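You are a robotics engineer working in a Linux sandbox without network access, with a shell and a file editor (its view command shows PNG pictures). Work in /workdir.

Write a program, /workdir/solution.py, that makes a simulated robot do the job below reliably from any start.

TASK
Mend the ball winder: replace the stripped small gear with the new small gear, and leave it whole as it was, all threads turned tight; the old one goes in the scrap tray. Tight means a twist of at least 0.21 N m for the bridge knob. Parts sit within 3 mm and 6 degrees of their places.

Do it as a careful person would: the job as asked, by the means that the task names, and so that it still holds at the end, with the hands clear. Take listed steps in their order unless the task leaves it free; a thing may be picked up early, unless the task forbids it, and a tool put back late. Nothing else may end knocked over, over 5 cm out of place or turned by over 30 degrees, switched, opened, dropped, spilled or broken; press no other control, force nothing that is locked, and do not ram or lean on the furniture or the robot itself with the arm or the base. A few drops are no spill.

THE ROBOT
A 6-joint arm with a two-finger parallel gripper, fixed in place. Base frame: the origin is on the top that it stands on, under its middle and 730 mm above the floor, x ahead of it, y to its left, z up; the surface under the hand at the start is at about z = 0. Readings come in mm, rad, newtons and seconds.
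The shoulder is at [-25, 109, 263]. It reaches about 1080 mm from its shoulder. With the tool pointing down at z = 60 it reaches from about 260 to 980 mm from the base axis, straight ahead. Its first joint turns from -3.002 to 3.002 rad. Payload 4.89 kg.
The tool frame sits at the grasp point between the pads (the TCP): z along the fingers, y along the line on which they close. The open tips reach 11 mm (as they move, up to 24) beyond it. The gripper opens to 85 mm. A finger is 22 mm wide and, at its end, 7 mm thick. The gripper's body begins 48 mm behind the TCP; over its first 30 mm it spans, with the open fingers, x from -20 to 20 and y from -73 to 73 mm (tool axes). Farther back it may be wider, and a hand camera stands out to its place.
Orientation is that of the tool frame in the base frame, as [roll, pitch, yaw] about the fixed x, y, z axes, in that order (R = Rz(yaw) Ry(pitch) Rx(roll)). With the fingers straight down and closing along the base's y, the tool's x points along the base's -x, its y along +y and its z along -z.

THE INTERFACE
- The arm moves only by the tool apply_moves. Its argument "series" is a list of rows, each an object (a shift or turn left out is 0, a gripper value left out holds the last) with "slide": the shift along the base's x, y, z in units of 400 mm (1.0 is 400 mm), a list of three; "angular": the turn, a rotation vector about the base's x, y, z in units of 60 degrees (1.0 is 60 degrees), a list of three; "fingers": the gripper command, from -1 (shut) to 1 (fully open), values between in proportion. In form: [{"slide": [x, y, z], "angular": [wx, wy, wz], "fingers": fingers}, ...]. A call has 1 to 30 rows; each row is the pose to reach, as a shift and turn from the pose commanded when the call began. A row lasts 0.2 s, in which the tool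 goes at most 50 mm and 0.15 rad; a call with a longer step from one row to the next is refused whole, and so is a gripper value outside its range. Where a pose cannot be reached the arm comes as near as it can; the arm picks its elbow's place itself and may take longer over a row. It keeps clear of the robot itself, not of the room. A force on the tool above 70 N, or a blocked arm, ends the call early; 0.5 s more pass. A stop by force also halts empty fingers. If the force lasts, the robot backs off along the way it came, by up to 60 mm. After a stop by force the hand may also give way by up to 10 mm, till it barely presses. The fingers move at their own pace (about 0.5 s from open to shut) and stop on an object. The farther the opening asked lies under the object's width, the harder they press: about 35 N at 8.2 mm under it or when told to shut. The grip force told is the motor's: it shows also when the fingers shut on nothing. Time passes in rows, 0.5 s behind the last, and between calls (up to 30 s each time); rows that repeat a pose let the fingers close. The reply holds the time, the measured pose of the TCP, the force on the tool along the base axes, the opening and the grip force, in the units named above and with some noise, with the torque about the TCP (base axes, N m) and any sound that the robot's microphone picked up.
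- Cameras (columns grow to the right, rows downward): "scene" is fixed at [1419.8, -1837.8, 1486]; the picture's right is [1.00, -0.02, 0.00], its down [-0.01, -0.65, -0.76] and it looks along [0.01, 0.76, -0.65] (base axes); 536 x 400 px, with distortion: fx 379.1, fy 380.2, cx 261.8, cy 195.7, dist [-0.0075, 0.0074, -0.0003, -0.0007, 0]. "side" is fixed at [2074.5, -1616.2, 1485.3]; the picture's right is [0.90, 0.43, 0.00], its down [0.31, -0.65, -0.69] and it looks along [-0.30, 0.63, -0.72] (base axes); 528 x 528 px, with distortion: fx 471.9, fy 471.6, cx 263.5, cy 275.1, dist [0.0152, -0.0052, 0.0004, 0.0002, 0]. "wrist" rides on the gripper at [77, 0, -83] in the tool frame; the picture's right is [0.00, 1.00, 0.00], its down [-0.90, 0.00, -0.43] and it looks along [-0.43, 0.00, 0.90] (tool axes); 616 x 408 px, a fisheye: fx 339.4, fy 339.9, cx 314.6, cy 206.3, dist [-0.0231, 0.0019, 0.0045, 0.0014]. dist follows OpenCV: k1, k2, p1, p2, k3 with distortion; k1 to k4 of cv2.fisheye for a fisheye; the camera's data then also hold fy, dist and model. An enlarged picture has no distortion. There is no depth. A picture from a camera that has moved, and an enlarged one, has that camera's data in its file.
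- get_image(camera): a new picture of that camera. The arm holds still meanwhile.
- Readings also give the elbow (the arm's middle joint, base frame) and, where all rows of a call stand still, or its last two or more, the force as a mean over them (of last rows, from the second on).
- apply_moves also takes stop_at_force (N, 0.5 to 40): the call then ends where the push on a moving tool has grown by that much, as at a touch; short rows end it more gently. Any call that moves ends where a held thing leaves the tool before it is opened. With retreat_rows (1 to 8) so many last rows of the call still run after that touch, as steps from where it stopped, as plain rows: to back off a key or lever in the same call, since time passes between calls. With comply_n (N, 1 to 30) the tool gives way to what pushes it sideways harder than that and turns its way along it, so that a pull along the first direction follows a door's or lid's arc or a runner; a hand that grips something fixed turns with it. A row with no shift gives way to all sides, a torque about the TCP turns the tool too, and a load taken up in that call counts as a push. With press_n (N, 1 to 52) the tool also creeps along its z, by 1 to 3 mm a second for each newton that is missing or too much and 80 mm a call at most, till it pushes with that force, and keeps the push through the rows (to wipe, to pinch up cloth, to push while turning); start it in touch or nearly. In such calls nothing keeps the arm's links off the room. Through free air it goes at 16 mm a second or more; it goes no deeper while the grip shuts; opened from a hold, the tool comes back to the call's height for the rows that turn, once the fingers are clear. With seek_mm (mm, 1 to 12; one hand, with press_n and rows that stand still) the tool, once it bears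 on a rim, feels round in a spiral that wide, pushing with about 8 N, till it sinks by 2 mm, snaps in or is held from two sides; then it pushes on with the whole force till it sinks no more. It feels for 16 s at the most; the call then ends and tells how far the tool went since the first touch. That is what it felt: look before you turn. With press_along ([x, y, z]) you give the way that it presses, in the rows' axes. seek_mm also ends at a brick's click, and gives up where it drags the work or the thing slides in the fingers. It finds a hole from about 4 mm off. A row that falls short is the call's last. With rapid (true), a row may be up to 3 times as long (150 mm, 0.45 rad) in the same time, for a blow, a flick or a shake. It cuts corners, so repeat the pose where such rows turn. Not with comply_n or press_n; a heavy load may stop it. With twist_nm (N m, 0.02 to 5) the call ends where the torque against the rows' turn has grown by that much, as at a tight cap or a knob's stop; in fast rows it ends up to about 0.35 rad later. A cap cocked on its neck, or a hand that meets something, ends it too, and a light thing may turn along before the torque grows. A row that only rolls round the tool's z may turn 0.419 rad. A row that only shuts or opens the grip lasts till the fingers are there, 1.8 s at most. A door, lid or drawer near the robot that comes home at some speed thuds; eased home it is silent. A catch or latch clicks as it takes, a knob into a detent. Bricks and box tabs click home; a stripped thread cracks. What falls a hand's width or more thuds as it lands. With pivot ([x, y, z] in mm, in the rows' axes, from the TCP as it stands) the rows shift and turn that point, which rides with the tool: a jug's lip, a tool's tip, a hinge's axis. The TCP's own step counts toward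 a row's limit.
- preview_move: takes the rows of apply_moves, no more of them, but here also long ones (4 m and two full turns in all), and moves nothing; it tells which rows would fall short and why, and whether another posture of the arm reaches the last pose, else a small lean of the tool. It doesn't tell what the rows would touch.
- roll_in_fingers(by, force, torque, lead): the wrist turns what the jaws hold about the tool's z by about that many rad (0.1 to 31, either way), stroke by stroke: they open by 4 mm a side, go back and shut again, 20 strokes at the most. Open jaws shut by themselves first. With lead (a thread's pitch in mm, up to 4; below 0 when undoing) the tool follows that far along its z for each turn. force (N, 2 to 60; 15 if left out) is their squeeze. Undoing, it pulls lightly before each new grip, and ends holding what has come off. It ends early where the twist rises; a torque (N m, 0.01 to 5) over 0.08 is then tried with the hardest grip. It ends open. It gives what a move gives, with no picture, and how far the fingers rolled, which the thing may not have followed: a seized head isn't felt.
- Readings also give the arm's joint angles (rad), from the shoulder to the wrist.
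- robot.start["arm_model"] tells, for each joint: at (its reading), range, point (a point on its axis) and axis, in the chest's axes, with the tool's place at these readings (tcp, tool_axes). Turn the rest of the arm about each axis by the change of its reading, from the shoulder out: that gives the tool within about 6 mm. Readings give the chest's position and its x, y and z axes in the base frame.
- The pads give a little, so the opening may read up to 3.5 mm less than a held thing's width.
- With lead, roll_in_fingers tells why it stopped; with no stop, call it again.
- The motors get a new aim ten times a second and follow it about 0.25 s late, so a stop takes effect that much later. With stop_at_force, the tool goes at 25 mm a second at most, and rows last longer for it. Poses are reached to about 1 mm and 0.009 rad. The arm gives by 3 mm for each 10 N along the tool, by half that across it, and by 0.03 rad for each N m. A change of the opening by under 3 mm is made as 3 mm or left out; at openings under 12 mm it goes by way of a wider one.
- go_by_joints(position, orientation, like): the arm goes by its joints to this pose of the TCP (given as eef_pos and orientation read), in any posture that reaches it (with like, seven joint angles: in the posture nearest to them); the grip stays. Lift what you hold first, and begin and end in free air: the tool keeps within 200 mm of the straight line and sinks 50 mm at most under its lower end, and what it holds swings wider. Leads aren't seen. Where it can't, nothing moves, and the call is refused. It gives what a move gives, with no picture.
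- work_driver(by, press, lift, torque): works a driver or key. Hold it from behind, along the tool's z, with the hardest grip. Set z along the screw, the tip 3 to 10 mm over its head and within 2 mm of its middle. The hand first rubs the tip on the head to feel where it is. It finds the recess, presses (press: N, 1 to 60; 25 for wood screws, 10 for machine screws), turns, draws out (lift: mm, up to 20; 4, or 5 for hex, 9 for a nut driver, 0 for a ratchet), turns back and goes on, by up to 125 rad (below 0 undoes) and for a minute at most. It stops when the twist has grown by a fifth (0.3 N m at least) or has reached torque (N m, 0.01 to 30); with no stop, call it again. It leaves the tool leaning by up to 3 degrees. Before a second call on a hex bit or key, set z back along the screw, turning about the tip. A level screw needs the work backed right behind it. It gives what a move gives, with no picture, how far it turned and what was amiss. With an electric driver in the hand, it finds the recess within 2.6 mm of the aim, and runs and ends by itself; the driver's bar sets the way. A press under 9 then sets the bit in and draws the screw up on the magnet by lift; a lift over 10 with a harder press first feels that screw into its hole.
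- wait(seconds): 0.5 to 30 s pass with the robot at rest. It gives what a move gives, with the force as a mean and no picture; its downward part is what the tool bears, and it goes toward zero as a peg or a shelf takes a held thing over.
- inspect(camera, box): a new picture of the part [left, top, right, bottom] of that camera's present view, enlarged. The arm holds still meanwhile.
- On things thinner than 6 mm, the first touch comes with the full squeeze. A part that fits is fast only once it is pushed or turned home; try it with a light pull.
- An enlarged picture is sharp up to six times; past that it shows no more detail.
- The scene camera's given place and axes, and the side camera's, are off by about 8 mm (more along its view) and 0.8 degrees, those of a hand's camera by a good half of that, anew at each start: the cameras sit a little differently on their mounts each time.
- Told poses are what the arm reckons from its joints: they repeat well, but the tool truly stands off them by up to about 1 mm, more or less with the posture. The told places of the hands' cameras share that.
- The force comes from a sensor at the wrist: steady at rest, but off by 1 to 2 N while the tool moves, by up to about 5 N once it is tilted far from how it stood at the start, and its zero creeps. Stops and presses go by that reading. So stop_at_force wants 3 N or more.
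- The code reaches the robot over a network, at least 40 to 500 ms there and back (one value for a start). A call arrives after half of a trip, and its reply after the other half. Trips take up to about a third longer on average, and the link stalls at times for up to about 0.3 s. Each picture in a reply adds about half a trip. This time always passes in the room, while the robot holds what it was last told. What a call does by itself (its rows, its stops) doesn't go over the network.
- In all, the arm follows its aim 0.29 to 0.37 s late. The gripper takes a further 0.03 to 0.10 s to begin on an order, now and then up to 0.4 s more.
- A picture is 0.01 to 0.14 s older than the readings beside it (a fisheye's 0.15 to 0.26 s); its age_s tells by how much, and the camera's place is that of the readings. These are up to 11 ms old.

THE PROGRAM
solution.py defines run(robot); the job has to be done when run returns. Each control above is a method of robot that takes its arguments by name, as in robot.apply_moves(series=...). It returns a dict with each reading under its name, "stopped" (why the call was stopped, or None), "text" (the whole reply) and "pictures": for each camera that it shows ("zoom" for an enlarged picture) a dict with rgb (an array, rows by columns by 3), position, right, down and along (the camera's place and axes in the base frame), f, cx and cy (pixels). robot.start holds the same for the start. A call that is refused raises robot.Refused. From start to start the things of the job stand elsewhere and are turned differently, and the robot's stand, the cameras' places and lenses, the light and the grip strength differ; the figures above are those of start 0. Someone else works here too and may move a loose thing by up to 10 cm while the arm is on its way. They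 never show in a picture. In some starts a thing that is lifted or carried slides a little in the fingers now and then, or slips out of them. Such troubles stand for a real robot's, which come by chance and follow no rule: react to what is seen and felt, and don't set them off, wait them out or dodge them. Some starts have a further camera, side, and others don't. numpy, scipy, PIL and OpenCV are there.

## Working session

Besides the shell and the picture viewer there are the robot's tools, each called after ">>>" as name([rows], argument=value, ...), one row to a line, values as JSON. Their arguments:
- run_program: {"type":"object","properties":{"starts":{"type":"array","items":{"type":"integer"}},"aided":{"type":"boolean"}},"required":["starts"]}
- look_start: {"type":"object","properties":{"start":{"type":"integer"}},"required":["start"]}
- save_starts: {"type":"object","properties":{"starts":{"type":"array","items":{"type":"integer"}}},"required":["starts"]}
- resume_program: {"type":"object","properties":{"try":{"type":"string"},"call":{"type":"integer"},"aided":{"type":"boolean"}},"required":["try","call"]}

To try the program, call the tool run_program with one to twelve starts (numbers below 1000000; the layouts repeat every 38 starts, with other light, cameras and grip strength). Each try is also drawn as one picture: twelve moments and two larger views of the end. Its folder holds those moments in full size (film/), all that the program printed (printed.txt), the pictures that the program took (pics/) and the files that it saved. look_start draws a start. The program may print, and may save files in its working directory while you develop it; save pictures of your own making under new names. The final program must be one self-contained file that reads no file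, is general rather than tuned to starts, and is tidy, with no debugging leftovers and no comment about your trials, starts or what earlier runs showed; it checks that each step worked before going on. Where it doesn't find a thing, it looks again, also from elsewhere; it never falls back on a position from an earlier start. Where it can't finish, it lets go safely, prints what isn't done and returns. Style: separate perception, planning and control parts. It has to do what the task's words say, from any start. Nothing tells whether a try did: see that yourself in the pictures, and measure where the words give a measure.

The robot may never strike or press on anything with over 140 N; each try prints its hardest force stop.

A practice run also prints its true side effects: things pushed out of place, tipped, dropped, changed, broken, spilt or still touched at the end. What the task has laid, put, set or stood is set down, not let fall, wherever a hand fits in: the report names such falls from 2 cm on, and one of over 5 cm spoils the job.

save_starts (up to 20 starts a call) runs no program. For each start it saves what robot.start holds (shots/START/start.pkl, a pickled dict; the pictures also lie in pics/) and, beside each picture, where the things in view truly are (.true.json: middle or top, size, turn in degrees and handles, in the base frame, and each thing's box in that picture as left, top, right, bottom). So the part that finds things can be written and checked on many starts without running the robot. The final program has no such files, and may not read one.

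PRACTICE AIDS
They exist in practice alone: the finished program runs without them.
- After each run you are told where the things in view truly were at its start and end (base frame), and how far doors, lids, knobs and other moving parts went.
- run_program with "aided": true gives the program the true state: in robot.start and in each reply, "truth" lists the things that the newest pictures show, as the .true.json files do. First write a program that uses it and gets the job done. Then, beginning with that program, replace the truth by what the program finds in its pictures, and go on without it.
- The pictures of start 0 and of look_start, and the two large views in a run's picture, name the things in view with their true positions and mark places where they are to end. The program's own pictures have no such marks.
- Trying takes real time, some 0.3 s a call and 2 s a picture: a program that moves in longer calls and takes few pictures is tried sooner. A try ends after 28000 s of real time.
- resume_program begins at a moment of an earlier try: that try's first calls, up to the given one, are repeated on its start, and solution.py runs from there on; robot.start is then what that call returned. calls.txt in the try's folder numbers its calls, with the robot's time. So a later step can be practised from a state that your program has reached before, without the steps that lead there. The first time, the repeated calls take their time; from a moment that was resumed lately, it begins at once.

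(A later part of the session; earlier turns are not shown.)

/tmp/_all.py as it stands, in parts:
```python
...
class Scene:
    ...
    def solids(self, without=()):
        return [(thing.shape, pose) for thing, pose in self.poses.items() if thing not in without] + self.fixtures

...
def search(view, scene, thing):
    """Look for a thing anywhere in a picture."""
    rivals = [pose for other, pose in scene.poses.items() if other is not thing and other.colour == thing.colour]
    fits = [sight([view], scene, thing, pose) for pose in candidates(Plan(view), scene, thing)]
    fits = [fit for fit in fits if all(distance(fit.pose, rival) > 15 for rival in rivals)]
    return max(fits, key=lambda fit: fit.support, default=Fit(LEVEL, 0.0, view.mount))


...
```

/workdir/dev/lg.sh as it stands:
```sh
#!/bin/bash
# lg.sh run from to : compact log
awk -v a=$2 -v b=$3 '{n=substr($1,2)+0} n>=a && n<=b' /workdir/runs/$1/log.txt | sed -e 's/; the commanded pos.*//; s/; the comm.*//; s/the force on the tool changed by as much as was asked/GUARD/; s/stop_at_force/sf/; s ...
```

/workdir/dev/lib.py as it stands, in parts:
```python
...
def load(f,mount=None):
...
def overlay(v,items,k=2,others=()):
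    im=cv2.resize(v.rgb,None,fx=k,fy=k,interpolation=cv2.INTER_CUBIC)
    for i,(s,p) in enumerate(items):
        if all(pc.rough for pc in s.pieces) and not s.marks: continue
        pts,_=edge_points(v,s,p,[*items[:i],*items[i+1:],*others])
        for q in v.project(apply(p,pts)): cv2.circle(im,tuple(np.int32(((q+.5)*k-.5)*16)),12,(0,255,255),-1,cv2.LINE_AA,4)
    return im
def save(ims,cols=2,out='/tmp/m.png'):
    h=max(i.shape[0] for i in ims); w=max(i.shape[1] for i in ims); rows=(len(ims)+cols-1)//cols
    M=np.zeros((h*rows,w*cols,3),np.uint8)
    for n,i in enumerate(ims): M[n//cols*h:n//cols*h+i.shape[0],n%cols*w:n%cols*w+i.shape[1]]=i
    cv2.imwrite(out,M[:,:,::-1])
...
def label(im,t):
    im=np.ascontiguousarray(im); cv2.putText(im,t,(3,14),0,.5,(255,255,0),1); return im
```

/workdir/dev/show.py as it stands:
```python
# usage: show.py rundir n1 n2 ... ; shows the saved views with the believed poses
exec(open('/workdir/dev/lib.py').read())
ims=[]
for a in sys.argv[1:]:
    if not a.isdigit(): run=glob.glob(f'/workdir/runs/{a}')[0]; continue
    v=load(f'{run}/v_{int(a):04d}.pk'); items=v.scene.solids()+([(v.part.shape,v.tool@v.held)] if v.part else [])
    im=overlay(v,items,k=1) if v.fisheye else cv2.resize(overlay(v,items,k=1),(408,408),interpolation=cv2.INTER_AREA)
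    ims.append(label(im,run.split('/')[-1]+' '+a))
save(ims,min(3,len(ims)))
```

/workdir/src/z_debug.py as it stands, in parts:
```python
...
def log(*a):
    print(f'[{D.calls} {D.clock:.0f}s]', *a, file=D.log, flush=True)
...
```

```bash
cd /workdir && grep inhand runs/02[34]_*/log.txt | python3 -c "
import sys,re
for l in sys.stdin:
    m=re.search(r'runs/(\w+)/log.txt:\[(\d+).*inhand \S+ (.*) (\d\.\d\d) slid \[(.*?)\] at \[(.*?)\](.*)',l)
    s=[float(x) for x in m[5].split()]
    if max(map(abs,s[:3]))>1.6 or max(map(abs,s[3:]))>2 or float(m[4])<0.55: print(m[1],m[2],m[3],m[4],s,re.sub(' +',' ',m[7]))
"; dev/lg.sh 024_start12 258 282
```

```text
023_start21 273 stripped gear 0.59 [-0.6, 0.6, -1.1, -1.2, 1.6, 4.6]  err [0.5 1.1 0.7] yaw 70.1/69.0 lean 3.8/2
023_start4 228 left bridge knob 0.86 [2.0, 0.5, 1.1, 0.0, 0.5, -0.0]  err [-0.6 0. 0.9] yaw -140.5/160.0 lean 0.1/0
023_start7 227 left bridge knob 0.34 [-3.1, 0.2, 4.6, 0.0, 14.4, 0.0]  err [-3.6 1.2 -2.2] yaw -139.7/159.0 lean 14.5/0
024_start0 87 crank 0.32 [7.2, 0.2, -10.0, -0.0, 10.6, 3.2]  err [-20.5 0.1 34.4] yaw 86.7/86.0 lean 9.6/38
024_start12 274 stripped gear 0.49 [0.0, 0.4, -0.7, -0.0, -0.4, 0.3]  err [ 0.8 0.4 -0.7] yaw 89.8/94.0 lean 0.7/1
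024_start12 347 gear bridge 0.43 [-0.1, 0.1, -0.1, 0.0, 0.2, 0.1]  err [ 0.7 71.6 -0.3] yaw 90.0/90.0 lean 0.4/0
024_start12 351 gear bridge 0.43 [0.1, 0.3, -0.5, -0.0, 0.2, 0.1]  err [ 1. 72.1 -0.8] yaw 90.0/90.0 lean 0.1/0
024_start12 355 gear bridge 0.43 [0.1, 0.1, -0.5, -0.0, 0.2, 0.1]  err [ 0.9 72.1 -0.3] yaw 90.0/90.0 lean 0.1/0
024_start12 359 gear bridge 0.45 [1.0, 0.4, -0.7, -0.0, 0.1, 0.0]  err [ 0.3 73.1 -0.1] yaw 90.0/90.0 lean 0.3/0
024_start12 363 gear bridge 0.45 [0.0, 0.5, -0.4, -0.0, 0.2, 0.0]  err [ 0.7 71.8 -0.7] yaw 90.0/90.0 lean 0.3/0
024_start12 367 gear bridge 0.45 [0.0, 0.6, -0.6, -0.0, 0.2, 0.0]  err [ 0.5 72.1 -0. ] yaw 90.0/90.0 lean 0.3/0
024_start15 228 left bridge knob 0.82 [1.2, 0.7, 1.7, 0.1, 0.3, -0.0]  err [-0.4 -0.3 0.3] yaw -139.7/-136.0 lean 0.3/0
024_start2 46 winding cone 0.58 [1.1, 0.6, 21.8, 0.2, -2.1, -0.0]  err [-1. 0.5 -0.1] yaw 89.9/90.0 lean 2.1/0
024_start2 49 winding cone 0.95 [-2.4, 0.4, -0.5, 0.0, 2.0, 0.0]  err [0.4 0.8 0.2] yaw 89.9/90.0 lean 0.3/0
[258 493s] sight v_0258 winder 0.90 moved [0.1 0. 0. ] at [266. 474.9 92.1] err [ 1. -0.1 -0.9] yaw 90.1/90.0 lean 0.0/0
[258 493s] onpost v_0258 stripped gear 0.78 [ 0.1 0. 0.2 0. 0. -0.1] at [266. 430. 51.8] err [ 1. 0. -0.2] yaw 90.0/90.0 lean 0.0/0
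[259 495s] 3 p [327.3 430. 105.2] f [-1.9 -0.3 3.1] tz -0.07 w 36.4 0.0 
[260 499s] 14 {'sf': 6.0} p [278.7 430.5 71.2] f [-1.8 -0.2 3.3] tz -0.03 w 36.4 0.1 
[262 499s] sight v_0262 stripped gear 0.82 moved [0.2 0.1 0.1] at [266.2 430.1 51.9] err [ 1.2 0.1 -0.1] yaw 90.1/90.0 lean 0.0/0
[263 501s] 3 {'sf': 6.0} p [278.6 429.5 71.1] f [-1.7 -0.1 3.4] tz -0.04 w 36.4 0.0 
[264 503s] 3 p [278.6 429.5 71.1] f [-1.8 -0.1 3.1] tz -0.04 w 22.0 47.2 
[265 509s] 30 {'sf': 12} p [278.2 429. 218.2] f [-2.2 -0.1 1.8] tz -0.03 w 22.0 47.5 
[266 511s] 4 {'sf': 12} p [279.3 429.4 227.7] f [-2.6 0.2 2.1] tz 0.0 w 22.0 47.9 
[268 511s] inhand v_0268 stripped gear 0.76 slid [-0.6 0.2 0.5 -0.1 1.3 -0.3] at [266.6 429.7 207.8] err [ 0.6 0.7 -1.2] yaw 90.1/90.0 lean 1.5/0
[268 511s] SCRAP stripped gear
[269 515s] 14 p [302.9 727.8 126.8] f [-2.3 0.1 2.9] tz -0.07 w 22.0 47.6 
[270 515s] sight v_0270 scrap tray 0.60 moved [ 2.7 -6.9 0. ] at [246.2 720.8 13. ] err [ 2.2 13.8 0. ] yaw 82.9/173.0 lean 0.0/None
[271 517s] 4 p [307.4 721. 127.1] f [-2.5 0.2 2.1] tz 0.02 w 22.0 47.9 
[272 517s] sight v_0272 scrap tray 0.56 moved [-0. -0.4 0. ] at [246.1 720.4 13. ] err [ 2.1 13.4 0. ] yaw 82.9/173.0 lean 0.0/None
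[274 517s] inhand v_0274 stripped gear 0.49 slid [ 0. 0.4 -0.7 -0. -0.4 0.3] at [295.8 721.4 107.3] err [ 0.8 0.4 -0.7] yaw 89.8/94.0 lean 0.7/1
[274 517s] TROUBLE it does not sit in the fingers as it should <- run/mend/move/scrap/check_hold
[274 517s] RECOVER stripped gear stripped gear
[275 521s] 6 {'sf': 12} p [307.1 721. 142. ] f [-2.3 -0.1 1.9] tz -0.02 w 22.0 47.9 
[275 521s] PARK stripped gear
[275 521s] spot stripped gear [332. 164. 9. 0. 0. 90.1]
[276 526s] 23 p [344.3 164. 64.7] f [-2.2 0. 2.3] tz 0.09 w 22.0 47.5 
[278 526s] inhand v_0278 stripped gear 0.55 slid [ 0.1 0.4 -1. 0.2 -0.4 -0.4] at [332.8 164.4 45.2] err [0.8 0.4 0.2] yaw 90.6/94.0 lean 0.3/1
[279 528s] 3 p [344.4 163.1 64.7] f [-2.2 0.4 2.6] tz 0.02 w 22.0 47.8 
[280 530s] 5 {'sf': 6.0} p [343.4 163.9 51.7] f [-2.3 0.6 2.7] tz 0.03 w 22.0 47.6 
[281 532s] 15 {'sf': 4} p [343.2 163.9 46.6] f [-2.2 0.2 3.1] tz 0.01 w 22.0 47.6 stopped in row 6: GUARD
[282 534s] 3 p [343.2 164. 46.5] f [-2.4 0.1 3.4] tz -0.02 w 36.4 0.1 
```

```bash
cd /workdir && python3 dev/show.py 024_start0 86 93 024_start1 274 024_start12 270 346 024_start16 86 024_start2 45 024_start12 274 024_start16 6; grep -E "scrap tray|calibrate [2-9]" runs/024_start16/log.txt | cut -c1-170 | head -20; grep -E "bridge" runs/024_start12/log.txt | grep -v knob | cut -c1-170 | head -32
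```

```text
[14 27s]   calibrate 6 0.81 [-0.6 -2.  -2.6  0.  -0.  -0.3] at [264.7 474.6  92.5] err [-0.3 -0.4 -0.5] yaw 90.1/90.0 lean 0.0/0
[14 27s]   sight v_0014 scrap tray 0.33 moved [-8.9  0.5 -0. ] at [566.5 702.2   4. ] err [196.5 -67.8  -9. ] yaw 90.2/90.0 lean 0.0/None
[14 27s]   sight v_0014 scrap tray 0.10 moved [3.6 0.7 0. ] at [582.9 726.1   4. ] err [212.9 -43.9  -9. ] yaw 52.4/90.0 lean 0.0/None
[14 27s]   sight v_0014 scrap tray 0.14 moved [-5.9  0.6 -0. ] at [579.4 708.2   4. ] err [209.4 -61.8  -9. ] yaw 113.6/90.0 lean 0.0/None
[14 27s]   sight v_0014 scrap tray 0.12 moved [ 4.1 -1.6 -0. ] at [577.5 706.1   4. ] err [207.5 -63.9  -9. ] yaw 69.4/90.0 lean 0.0/None
[14 27s]   sight v_0014 scrap tray 0.59 moved [ -7.8 -18.7   0.1] at [  24.3 -273.1    4.1] err [ -345.7 -1043.1    -8.9] yaw 91.7/90.0 lean 0.0/None
[14 27s]   sight v_0014 scrap tray 0.07 moved [ 5.1 -1.1 -0. ] at [  45.  -247.7    4. ] err [ -325.  -1017.7    -9. ] yaw 73.2/90.0 lean 0.0/None
[14 27s]   SEARCH v_0014 scrap tray 0.59 at [  24.3 -273.1    4.1] err [ -345.7 -1043.1    -8.9] yaw 91.7/90.0 lean 0.0/None
[236 453s] TAKE gear bridge 
[238 458s]   onpost v_0238 gear bridge 0.93 [ 0.2  0.   0.4  0.   0.  -0. ] at [265.9 486.2  61. ] err [0.9 0.2 0. ] yaw 90.1/90.0 lean 0.0/0
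[242 464s]   sight v_0242 gear bridge 0.91 moved [-0.  -0.3  0.1] at [265.9 485.9  61.1] err [ 0.9 -0.1  0.1] yaw 90.0/90.0 lean 0.0/0
[247 474s]   inhand v_0247 gear bridge 0.93 slid [-1.   0.6 -0.3 -0.1  0.3  0. ] at [266.  484.7 195. ] err [ 1.  -0.3  0. ] yaw 90.0/90.0 lean 0.3/0
[247 474s] PARK gear bridge
[247 474s]   spot gear bridge [404.1 396.    9.    0.    0.   90.1]
[250 478s]   inhand v_0250 gear bridge 0.98 slid [ 0.6  0.   0.1 -0.1 -0.1 -0. ] at [404.  452.2  32.1] err [1.  0.2 0.1] yaw 90.0/90.0 lean 0.3/1
[256 488s]   sight v_0256 gear bridge 1.00 moved [ 0.3 -0.4 -0.4] at [404.4 451.6  13.6] err [ 0.4 -0.4 -0.4] yaw 90.0/90.0 lean 0.0/0
[329 615s] TAKE gear bridge 
[331 620s]   sight v_0331 gear bridge 1.00 moved [-0.2 -0.1 -0.1] at [404.2 451.5  13.4] err [ 0.2 -0.5 -0.6] yaw 90.0/90.0 lean 0.0/0
[335 625s]   sight v_0335 gear bridge 0.53 moved [-2.9 -0.9  0.3] at [401.2 450.5  13.7] err [ 0.2 68.5 -0.3] yaw 90.1/90.0 lean 0.0/0
[338 630s]   sight v_0338 gear bridge 0.60 moved [-3.1  1.9 -0.3] at [401.  453.4  13.1] err [ 0.  71.4 -0.9] yaw 90.1/90.0 lean 0.0/0
[342 636s]   sight v_0342 gear bridge 0.51 moved [0.3 0.2 0.5] at [401.4 453.6  13.7] err [ 0.4 71.6 -0.3] yaw 90.1/90.0 lean 0.0/0
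[347 642s]   inhand v_0347 gear bridge 0.43 slid [-0.1  0.1 -0.1  0.   0.2  0.1] at [401.7 453.6  31.7] err [ 0.7 71.6 -0.3] yaw 90.0/90.0 lean 0.4/0
[347 642s] RECOVER gear bridge gear bridge
[348 644s] PARK gear bridge
[348 644s]   spot gear bridge [404. 396.   9.   0.   0.  90.]
[351 646s]   inhand v_0351 gear bridge 0.43 slid [ 0.1  0.3 -0.5 -0.   0.2  0.1] at [404.  452.1  32.2] err [ 1.  72.1 -0.8] yaw 90.0/90.0 lean 0.1/0
[351 646s] RECOVER gear bridge gear bridge
[352 649s] PARK gear bridge
[352 649s]   spot gear bridge [404. 396.   9.   0.   0.  90.]
[355 651s]   inhand v_0355 gear bridge 0.43 slid [ 0.1  0.1 -0.5 -0.   0.2  0.1] at [404.9 452.1  32.7] err [ 0.9 72.1 -0.3] yaw 90.0/90.0 lean 0.1/0
[355 651s] RECOVER gear bridge gear bridge
[356 654s] PARK gear bridge
[356 654s]   spot gear bridge [404. 396.   9.   0.   0.  90.]
[359 656s]   inhand v_0359 gear bridge 0.45 slid [ 1.   0.4 -0.7 -0.   0.1  0. ] at [404.3 453.1  31.9] err [ 0.3 73.1 -0.1] yaw 90.0/90.0 lean 0.3/0
[359 656s] RECOVER gear bridge gear bridge
[360 658s] PARK gear bridge
[360 658s]   spot gear bridge [404. 396.   9.   0.   0.  90.]
[363 660s]   inhand v_0363 gear bridge 0.45 slid [ 0.   0.5 -0.4 -0.   0.2  0. ] at [404.7 451.8  32.3] err [ 0.7 71.8 -0.7] yaw 90.0/90.0 lean 0.3/0
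[363 660s] RECOVER gear bridge gear bridge
[364 663s] PARK gear bridge
```

View /tmp/m.png

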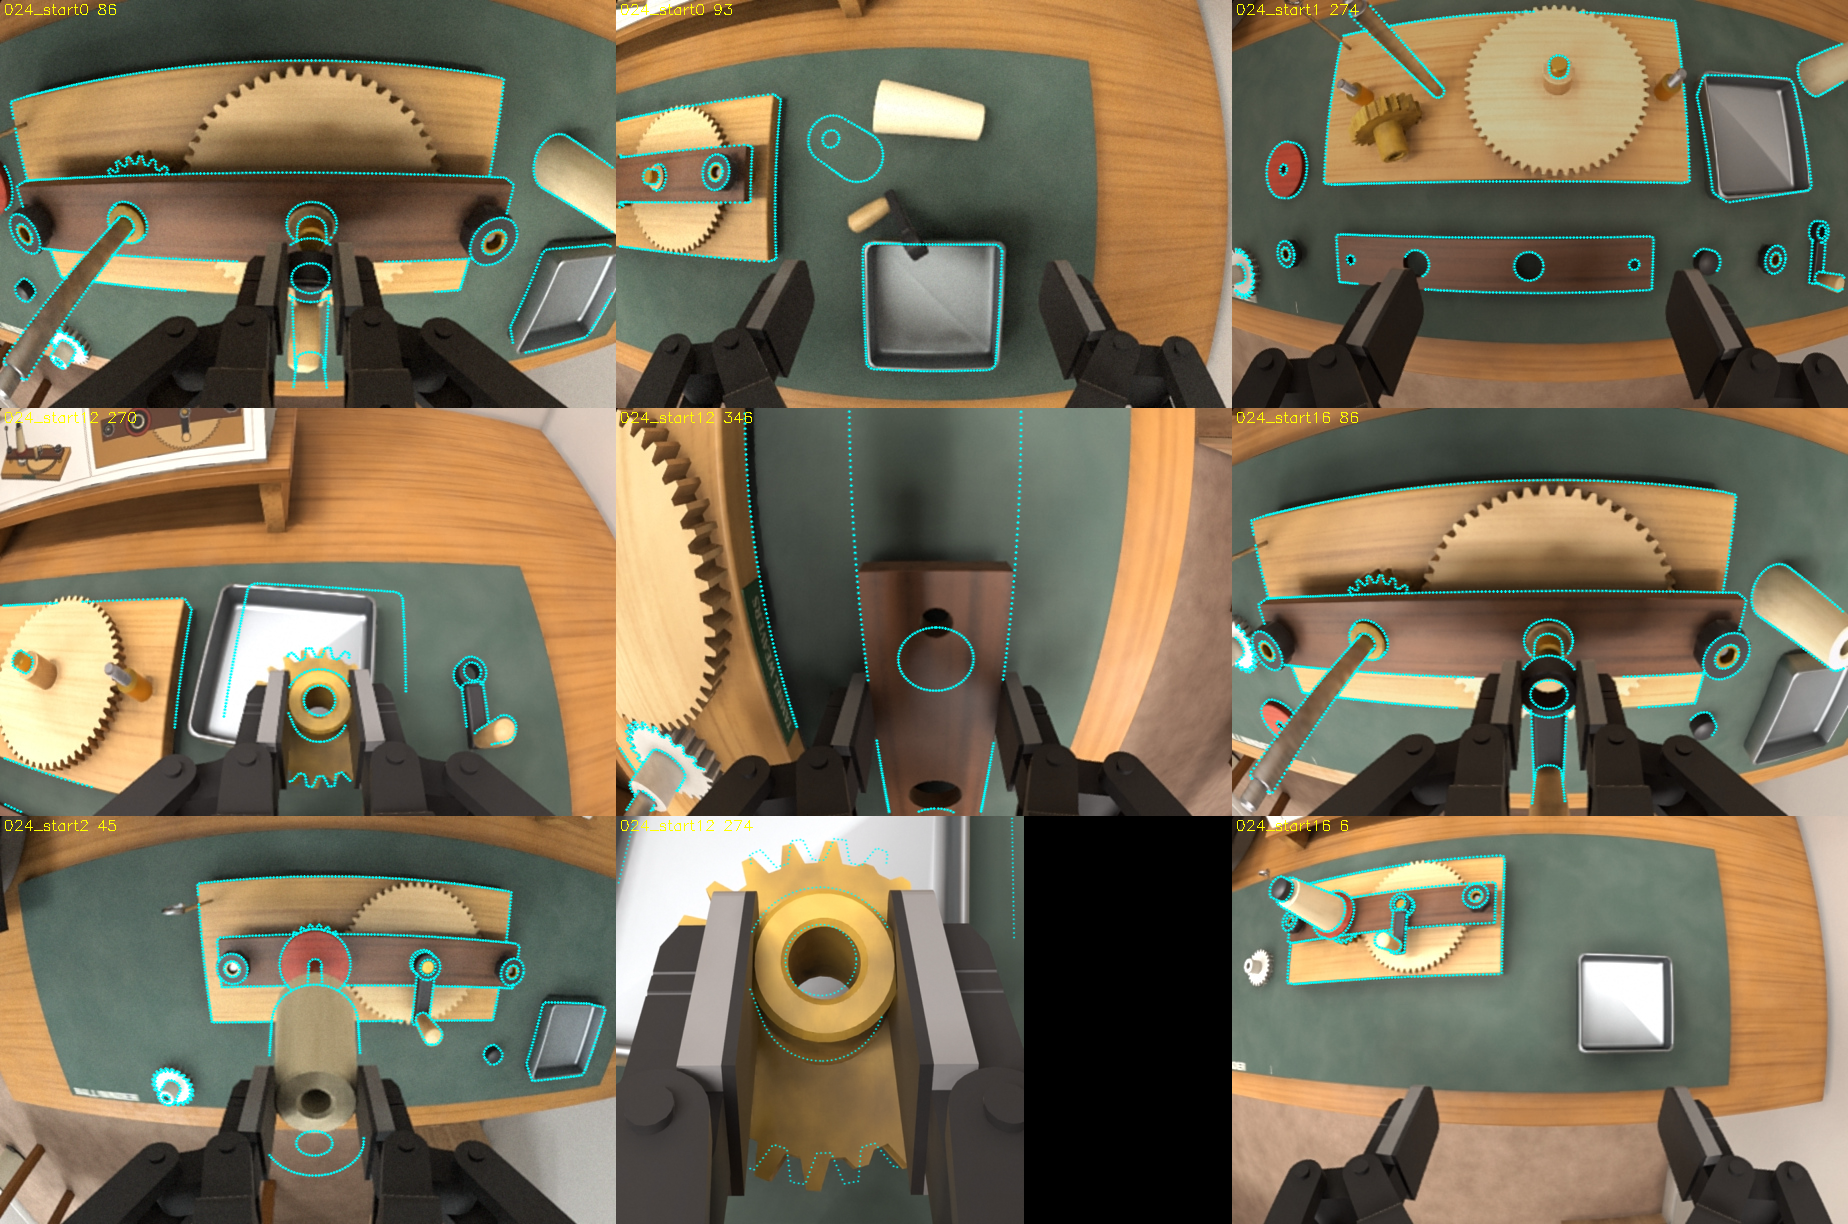

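```bash
cd /workdir && grep -h "sight.*scrap tray" runs/02[34]_*/log.txt | awk '$4!=""' | grep -v "v_00[0-2]" | awk '{print $7}' | tr '\n' ' '; echo; grep -E "winder|crank" runs/024_start0/log.txt | cut -c1-160 | tail -14; cat > /tmp/t.py <<'E'
exec(open('/workdir/dev/lib.py').read())
import re
ims=[]
L=open('runs/024_start9/log.txt').read()
ids=re.findall(r'(?:sight|inhand) (v_\d+) crank',L)
for i in ids:
    v=load(f'runs/024_start9/{i}.pk')
    if v.fisheye: continue
    items=v.scene.solids()+([(v.part.shape,v.tool@v.held)] if v.part else [])
    ims.append(label(cv2.resize(overlay(v,items,k=1),(600,600),interpolation=cv2.INTER_AREA),i))
print(len(ims)); save(ims[:6],3)
E
python3 /tmp/t.py
```

```text
0.70 0.84 0.70 0.72 0.69 0.83 0.69 0.65 0.67 0.60 0.56 0.59 0.85 0.68 0.85 0.87 0.64 0.71 
[57 88s]   sight v_0057 winder 0.84 moved [-0.3 -0.1  0. ] at [265.2 474.6  93.1] err [ 0.2 -0.4  0.1] yaw 89.9/90.0 lean 0.0/0
[75 115s] TAKE crank 
[77 118s]   sight v_0077 winder 0.88 moved [ 0.1  0.2 -0.2] at [265.3 474.8  92.9] err [ 0.3 -0.2 -0.1] yaw 90.0/90.0 lean 0.0/0
[77 118s]   onpost v_0077 crank 0.67 [ 0.  -0.1  1.8  0.   0.  -0.2] at [287.9 524.7  96.7] err [-0.1 -0.3  1.7] yaw 89.7/90.0 lean 0.0/0
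[81 123s]   sight v_0081 crank 0.68 moved [-0.6  0.1 -0.4] at [286.7 524.8  96.7] err [-1.3 -0.2  1.7] yaw 89.8/90.0 lean 1.1/0
[87 131s]   inhand v_0087 crank 0.32 slid [  7.2   0.2 -10.   -0.   10.6   3.2] at [282.5 523.1 125.4] err [-20.5   0.1  34.4] yaw 86.7/86.0 lean 9.6/38
[87 131s] RECOVER crank crank
[88 132s] PARK crank
[88 132s]   spot crank [213.7 800.    9.    0.    0.   90. ]
[89 135s] RECOVER crank crank
[93 142s] LANDED crank [([311.0, 730.0, 34.0], 36.0, 93)]
[95 146s] LANDED crank [([311.0, 730.0, 34.0], 36.0, 93)]
[97 149s] LANDED crank [([311.0, 730.0, 34.0], 36.0, 93)]
[99 152s] LANDED crank [([311.0, 730.0, 34.0], 36.0, 93)]
6
```

View /tmp/m.png

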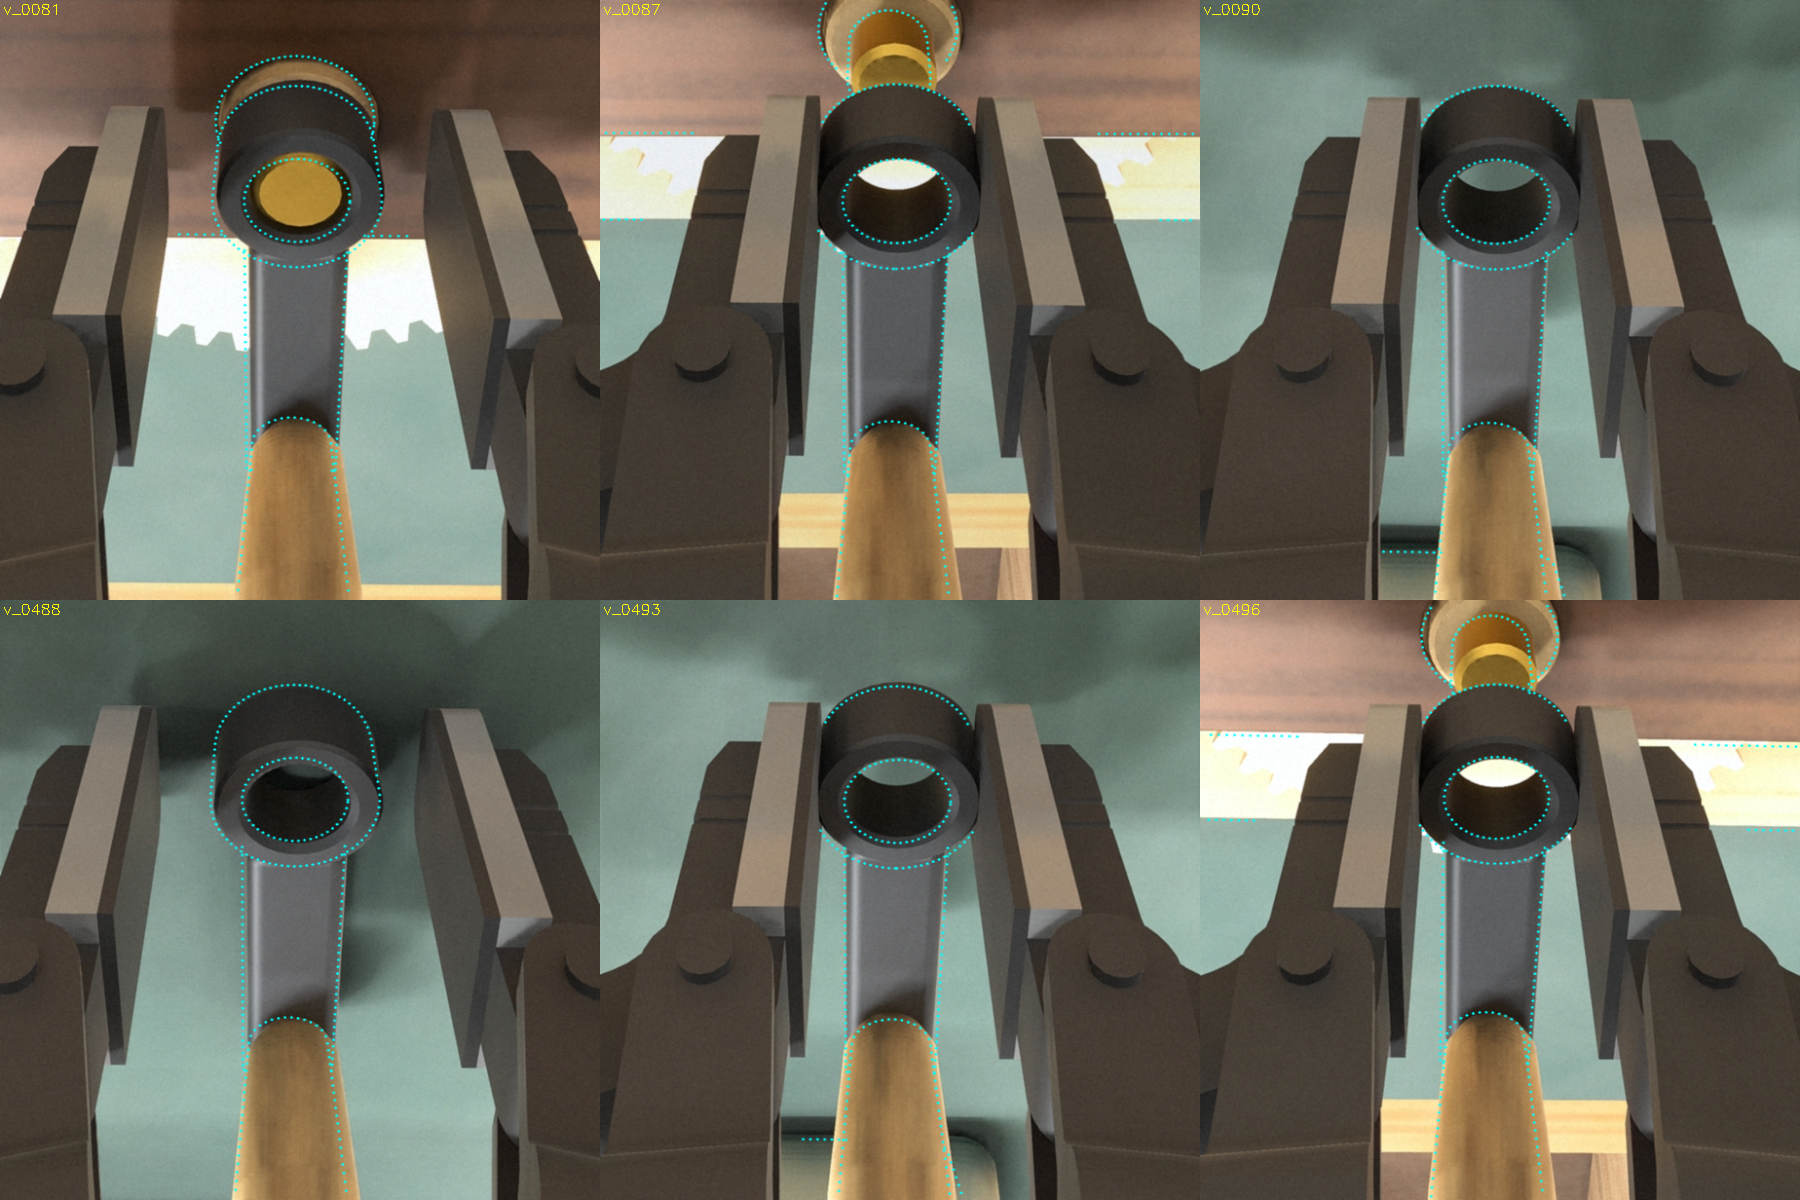

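```bash
cd /workdir && wc -l src/* && cat src/a_geometry.py src/b_shapes.py
```

```text
  188 src/a_geometry.py
  138 src/b_shapes.py
  189 src/c_perception.py
  175 src/d_scene.py
  209 src/e_planning.py
  114 src/f_control.py
  374 src/g_job.py
   80 src/z_debug.py
 1467 total
"""Mend the ball winder: swap its stripped small gear for the new one.

The file has five parts: geometry, the shapes of the things, perception, planning and control.
Lengths are in mm and forces in N. A pose is a 4 x 4 matrix in the robot's base frame.
"""
from dataclasses import dataclass
from functools import cached_property, lru_cache
from itertools import compress

import cv2
import numpy as np
from scipy.spatial import ConvexHull
from scipy.spatial.transform import Rotation

# ======================================================================================
# Geometry
# ======================================================================================

UP = np.array([0.0, 0.0, 1.0])
LEVEL = np.eye(4)
DOWN = np.diag([-1.0, 1.0, -1.0, 1.0])


def unit(vectors):
    return vectors / (np.linalg.norm(vectors, axis=-1, keepdims=True) + 1e-12)


def shift(x=0.0, y=0.0, z=0.0):
    pose = np.eye(4)
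    pose[:3, 3] = x, y, z
    return pose


def twist(rotvec):
    pose = np.eye(4)
    pose[:3, :3] = Rotation.from_rotvec(rotvec).as_matrix()
    return pose


def turn(axis, degrees):
    return twist(np.radians(degrees) * np.eye(3)["xyz".index(axis)])


def nudge(step):
    """The pose of a shift and a rotation vector, given as six numbers."""
    return shift(*step[:3]) @ twist(step[3:])


def inverse(pose):
    return np.linalg.inv(pose)


def apply(pose, points):
    return np.asarray(points, float) @ pose[:3, :3].T + pose[:3, 3]


def origin(pose):
    return pose[:3, 3].copy()


def raised(pose, height):
    return shift(z=height) @ pose


def facing(azimuth, tilt=0.0):
    """A turn of the tool: straight down, then tilted so that the wrist lies toward the azimuth."""
    return turn("z", azimuth) @ turn("y", tilt) @ DOWN


def heading(pose):
    """The direction of a pose's x axis seen from above, in degrees."""
    return np.degrees(np.arctan2(pose[1, 0], pose[0, 0]))


def lean(pose):
    """The angle between a pose's z axis and the vertical, in degrees."""
    return np.degrees(np.arccos(np.clip(pose[2, 2], -1, 1)))


def wrapped(degrees, period=360.0):
    return (degrees + period / 2) % period - period / 2


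def between(start, end):
    """The shift and the rotation vector, in base axes, that lead from one pose to another."""
    return origin(end) - origin(start), Rotation.from_matrix(end[:3, :3] @ start[:3, :3].T).as_rotvec()


def moved(pose, slide, rotvec=(0, 0, 0)):
    """A pose shifted, and turned about its own origin, in base axes."""
    return shift(*(origin(pose) + slide)) @ twist(rotvec) @ shift(*-origin(pose)) @ pose


def blend(start, end, share):
    slide, rotvec = between(start, end)
    return moved(start, share * slide, share * rotvec)


def distance(first, second):
    return np.linalg.norm(origin(first) - origin(second))


def angle(first, second):
    return np.degrees(np.linalg.norm(between(first, second)[1]))


def circle(radius, z, at=(0, 0), count=48):
    around = np.linspace(0, 2 * np.pi, count, endpoint=False)
    return np.c_[at[0] + radius * np.cos(around), at[1] + radius * np.sin(around), np.full(count, float(z))]


class Piece:
    """A convex solid. Its outline is used for fitting unless it is only a rough bound."""

    def __init__(self, points, rough=False):
        hull = ConvexHull(points)
        self.points = hull.points[hull.vertices]
        self.planes = np.unique(hull.equations.round(3), axis=0)
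        self.rough = rough

    def hides(self, points, eye, grown):
        """Which of the sight lines from the points to the eye pass through the solid."""
        start = points @ self.planes[:, :3].T + self.planes[:, 3] - grown
        slope = (eye - points) @ self.planes[:, :3].T + 1e-9
        crossing = -start / slope
        enters = np.where(slope < 0, crossing, 0).max(axis=1, initial=0)
        leaves = np.where(slope > 0, crossing, 1).min(axis=1, initial=1)
        return enters < leaves

    def skin(self, spacing=6.0):
        """Points all over the surface."""
        low, high = self.points.min(axis=0), self.points.max(axis=0)
        axes = [np.linspace(a, b, int((b - a) / spacing) + 2) for a, b in zip(low, high)]
        grid = np.stack(np.meshgrid(*axes), axis=-1).reshape(-1, 3)
        depth = (grid @ self.planes[:, :3].T + self.planes[:, 3]).max(axis=1)
        return np.vstack([self.points, grid[(depth < 0.5) & (depth > -spacing)]])


def lathe(profile, at=(0, 0), rough=False):
    """An upright solid of revolution from (radius, height) pairs."""
    return Piece(np.vstack([circle(radius, z, at, 16 if rough else 48) for radius, z in profile]), rough)


def block(xs, ys, zs, bevel=0.0, rough=False):
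    corners = np.array([(x, y, z) for x in xs for y in ys for z in zs], float)
    inward = bevel * np.sign(corners.mean(axis=0) - corners)
    return Piece(np.vstack([corners + inward * (1 - axis) for axis in np.eye(3)]), rough)


@dataclass(frozen=True, eq=False)
class Shape:
    """Convex pieces, and marks: closed lines on their surface that show as edges."""
    pieces: tuple
    marks: tuple = ()

    @cached_property
    def skin(self):
        return np.vstack([piece.skin() for piece in self.pieces])

    @cached_property
    def middle(self):
        return (self.skin.min(axis=0) + self.skin.max(axis=0)) / 2


# Maps of the bench are square arrays over this level grid.
CELL, GRID_REACH = 2.0, 1000.0
GRID = np.stack(np.meshgrid(*[np.arange(-GRID_REACH, GRID_REACH, CELL)] * 2), axis=-1)


def cells(points):
    """The column and row, not rounded, under each point."""
    return (points[..., :2] + GRID_REACH) / CELL


def under(chart, points):
    column, row = np.moveaxis(np.clip(np.rint(cells(points)), 0, len(chart) - 1).astype(int), -1, 0)
    return chart[row, column]


def paint(chart, places, value, margin=0.0):
    """Fill the convex hull of some (column, row) places, grown by a margin in mm."""
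    hull = cv2.convexHull(np.int32(np.rint(places * 16)))
    cv2.fillConvexPoly(chart, hull, float(value), shift=4)
    if margin:
        cv2.polylines(chart, [hull], True, float(value), round(2 * margin / CELL), shift=4)




# ======================================================================================
# The things. Each stands on its own z = 0, round ones about their z axis.
# The winder's x runs from the tall shaft to the wooden gear, its y away from the front.
# ======================================================================================

MAT_TOP = 9.0
TRAY_FLOOR = 4.0
TEETH = 22
THREAD_PITCH = 1.25
SPINDLE_X, LEFT_STUD_X, RIGHT_STUD_X = 95.0, -68.0, 180.0
SHAFT_TIP, SPINDLE_TIP, STUD_TIP = 167.0, 72.0, 69.0
FRONT = -90.0
SWEEP = (25.0, 155.0)   # the azimuths, from the front, between which a hand on a knob clears the tall shaft


def fingertip(opening):
    """How far the fingertips stand beyond the TCP."""
    return np.sqrt(57.5 ** 2 - (opening / 2 - 5.7) ** 2) - 33


@lru_cache(maxsize=None)
def hand(opening):
    """The gripper, its camera and the wrist in the tool frame."""
    tip, gap = fingertip(opening), opening / 2
    knuckle = 62 + 0.13 * opening
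    pieces = [
        block((-20, 20), (-38, 38), (-103, -48), rough=True),
        lathe([(38, -103), (38, -150), (48, -190), (48, -290)], rough=True),
        block((-53, -31), (-15, 15), (-121, -84), rough=True),
        Piece([(x, y, z) for x, z in ((75, -116), (97, -105), (86, -84), (65, -94), (35, -125), (35, -100))
               for y in (-14, 14)], rough=True),
    ]
    for side in (-1, 1):
        finger = [(gap, tip), (gap + 7, tip), (gap + 14, tip - 18), (gap + 16, tip - 45), (gap, tip - 45)]
        links = [(gap + 2, tip - 42), (gap + 23, tip - 42), (knuckle, -66), (knuckle, -80), (10, -80), (10, -55)]
        pieces.append(Piece([(x, side * y, z) for y, z in finger for x in (-11.5, 11.5)], rough=True))
        pieces.append(Piece([(x, side * y, z) for y, z in links for x in (-18, 18)], rough=True))
    return Shape(tuple(pieces))


def cog(z):
    """The line round the small gear's teeth."""
    flanks = [(24.56, -5.56), (28.94, -2.22), (28.94, 2.22), (24.56, 5.56)]
    return np.array([apply(turn("z", offset + 360 * tooth / TEETH), (radius, 0, z))
                     for tooth in range(TEETH) for radius, offset in flanks])


def rounded_square(half, radius, z):
    corners = apply(turn("z", 7.5), circle(radius, z, count=24))
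    return corners + (half - radius) * np.sign(corners) * [1, 1, 0]


def from_above(height, x=0.0, azimuth=FRONT):
    return shift(x, 0, height) @ facing(azimuth)


def from_the_front(height, width):
    """A slanting grasp that keeps the hand beside the tall shaft; the fingertips' lower edge is at the height."""
    return shift(0, 1, height) @ facing(FRONT, 55) @ shift(11, 0, -fingertip(width))


@dataclass(frozen=True, eq=False)
class Thing:
    name: str
    shape: Shape
    colour: tuple   # bounds on warmth, pinkness and brightness; see View.colours
    period: float   # the turn in degrees after which it looks the same; 0 if it is round


@dataclass(frozen=True, eq=False)
class Part(Thing):
    home: np.ndarray    # its pose in the winder
    tips: tuple         # the heights in the winder of the tips of the posts that it goes on
    grasp: np.ndarray   # the tool's pose in the part's frame
    width: float        # between the pads
    joint: str = "slides"   # or "snaps", or "screws"

    @property
    def opening(self):
        return round(self.width + 14)


GREEN = ((-0.15, 0.13), (-0.15, 0.08), (-1.2, 0.5))
BLACK = ((-0.1, 0.4), (0.14, 0.4), (-2.5, 0.15))
WHITE = ((-0.15, 0.3), (0.14, 0.32), (0.1, 1.5))
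GREY = ((-0.15, 0.17), (0.14, 0.32), (-1.2, 1.5))
CREAM = ((0.14, 0.58), (0.04, 0.17), (-0.2, 1.5))
BEECH = ((0.22, 1.0), (-0.08, 0.15), (-0.7, 1.5))
BRASS = ((0.6, 2.5), (-1.0, -0.05), (-1.4, 1.2))
BROWN = ((0.25, 1.0), (0.22, 0.42), (-1.0, 0.4))
RED = ((0.4, 2.0), (0.45, 1.5), (-1.2, 0.6))
WARM = ((0.2, 2.5), (-1.0, 1.5), (-2.5, 1.5))

WINDER = Thing("winder", Shape((
    block((-109.4, 199.5), (-71.7, 71.7), (8, 25)),
    lathe([(5, 25), (5, 156)]),
    lathe([(3.5, 156), (3.5, SHAFT_TIP)], rough=True),
    lathe([(68, 25), (68, 37)], (SPINDLE_X, 0), rough=True),
    lathe([(11, 37), (11, 60)], (SPINDLE_X, 0), rough=True),
    lathe([(6.4, 61), (6.4, SPINDLE_TIP - 1)], (SPINDLE_X, 0)),
    lathe([(8, 25), (8, 47), (4, STUD_TIP)], (LEFT_STUD_X, 0), rough=True),
    lathe([(8, 25), (8, 47), (4, STUD_TIP)], (RIGHT_STUD_X, 0), rough=True),
    lathe([(3, 25), (3, 105)], (-97.5, 58), rough=True),
    lathe([(12, 105), (12, 128)], (-97.5, 58), rough=True),
)), WARM, 360)
TRAY = Thing("scrap tray", Shape((Piece(np.vstack([rounded_square(48, 6, 0), rounded_square(54, 6.5, 28)])),)),
             GREY, 90)

CAP = Part("end cap", Shape((lathe([(11, 0), (11, 12), (8, 14.8), (3, 16)]),)),
           BLACK, 0, shift(z=157), (SHAFT_TIP,), from_above(26), 22, "snaps")
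CONE = Part("winding cone", Shape((lathe([(21, 0), (22, 1), (15, 83), (14, 84)]),), (circle(5.5, 82.5),)),
            CREAM, 0, shift(z=71), (SHAFT_TIP,), from_above(75), 35)
PLATTER = Part("platter", Shape((lathe([(28, 0), (29, 1), (29, 9), (28, 10)]),), (circle(5.5, 9),)),
               RED, 0, shift(z=61), (SHAFT_TIP,), from_the_front(1.5, 58), 58)
CRANK = Part("crank", Shape((lathe([(10, 0), (11, 1), (11, 11.7), (10, 12.7)]),
                             block((-6.9, 6.9), (-53.7, -8), (3, 11)),
                             lathe([(6, 11), (8, 44), (5, 49)], (0, -47.7))), (circle(6.9, 11.3),)),
             BLACK, 360, shift(SPINDLE_X, 0, 61), (SPINDLE_TIP,), from_above(26), 22, "snaps")
KNOB_SHAPE = Shape((lathe([(13.5, 0), (13.5, 17)], rough=True),), (circle(13, 18), circle(6.67, 18)))
LEFT_KNOB, RIGHT_KNOB = (
    Part(name, KNOB_SHAPE, BLACK, 0, shift(x, 0, 57), (STUD_TIP,), from_above(30, 0, FRONT + SWEEP[0]), 26.5, "screws")
    for name, x in (("left bridge knob", LEFT_STUD_X), ("right bridge knob", RIGHT_STUD_X)))
BRIDGE = Part("gear bridge", Shape((block((-84.3, 196.3), (-22, 22), (0, 10), bevel=0.7),),
                                   (circle(11.6, 10), circle(11.6, 10, (SPINDLE_X, 0)),
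                                    circle(4.3, 10, (LEFT_STUD_X, 0)), circle(4.3, 10, (RIGHT_STUD_X, 0)))),
              BROWN, 360, shift(z=47), (SHAFT_TIP, SPINDLE_TIP), from_above(23, 75, FRONT - 90), 44)
GEAR_SHAPE = Shape((lathe([(26.5, 0), (26.5, 11.5)], rough=True), lathe([(11, 12), (11, 35), (10, 36)])),
                   (cog(12), circle(5.17, 35)))
OLD_GEAR, NEW_GEAR = (
    Part(name, GEAR_SHAPE, colour, 360 / TEETH, shift(z=25), (SHAFT_TIP,), from_the_front(14.5, 22), 22)
    for name, colour in (("stripped gear", BRASS), ("new gear", WHITE)))

COVERING = (CAP, CONE, PLATTER, CRANK, RIGHT_KNOB, LEFT_KNOB, BRIDGE)
# The leaflet's stand behind the mat, as steps in the winder's frame.
BACKDROP = Shape(tuple(block((-190, 290), (near, 380), (0, top), rough=True)
                       for near, top in ((140, 110), (180, 170), (220, 225), (260, 280), (300, 340))))
```

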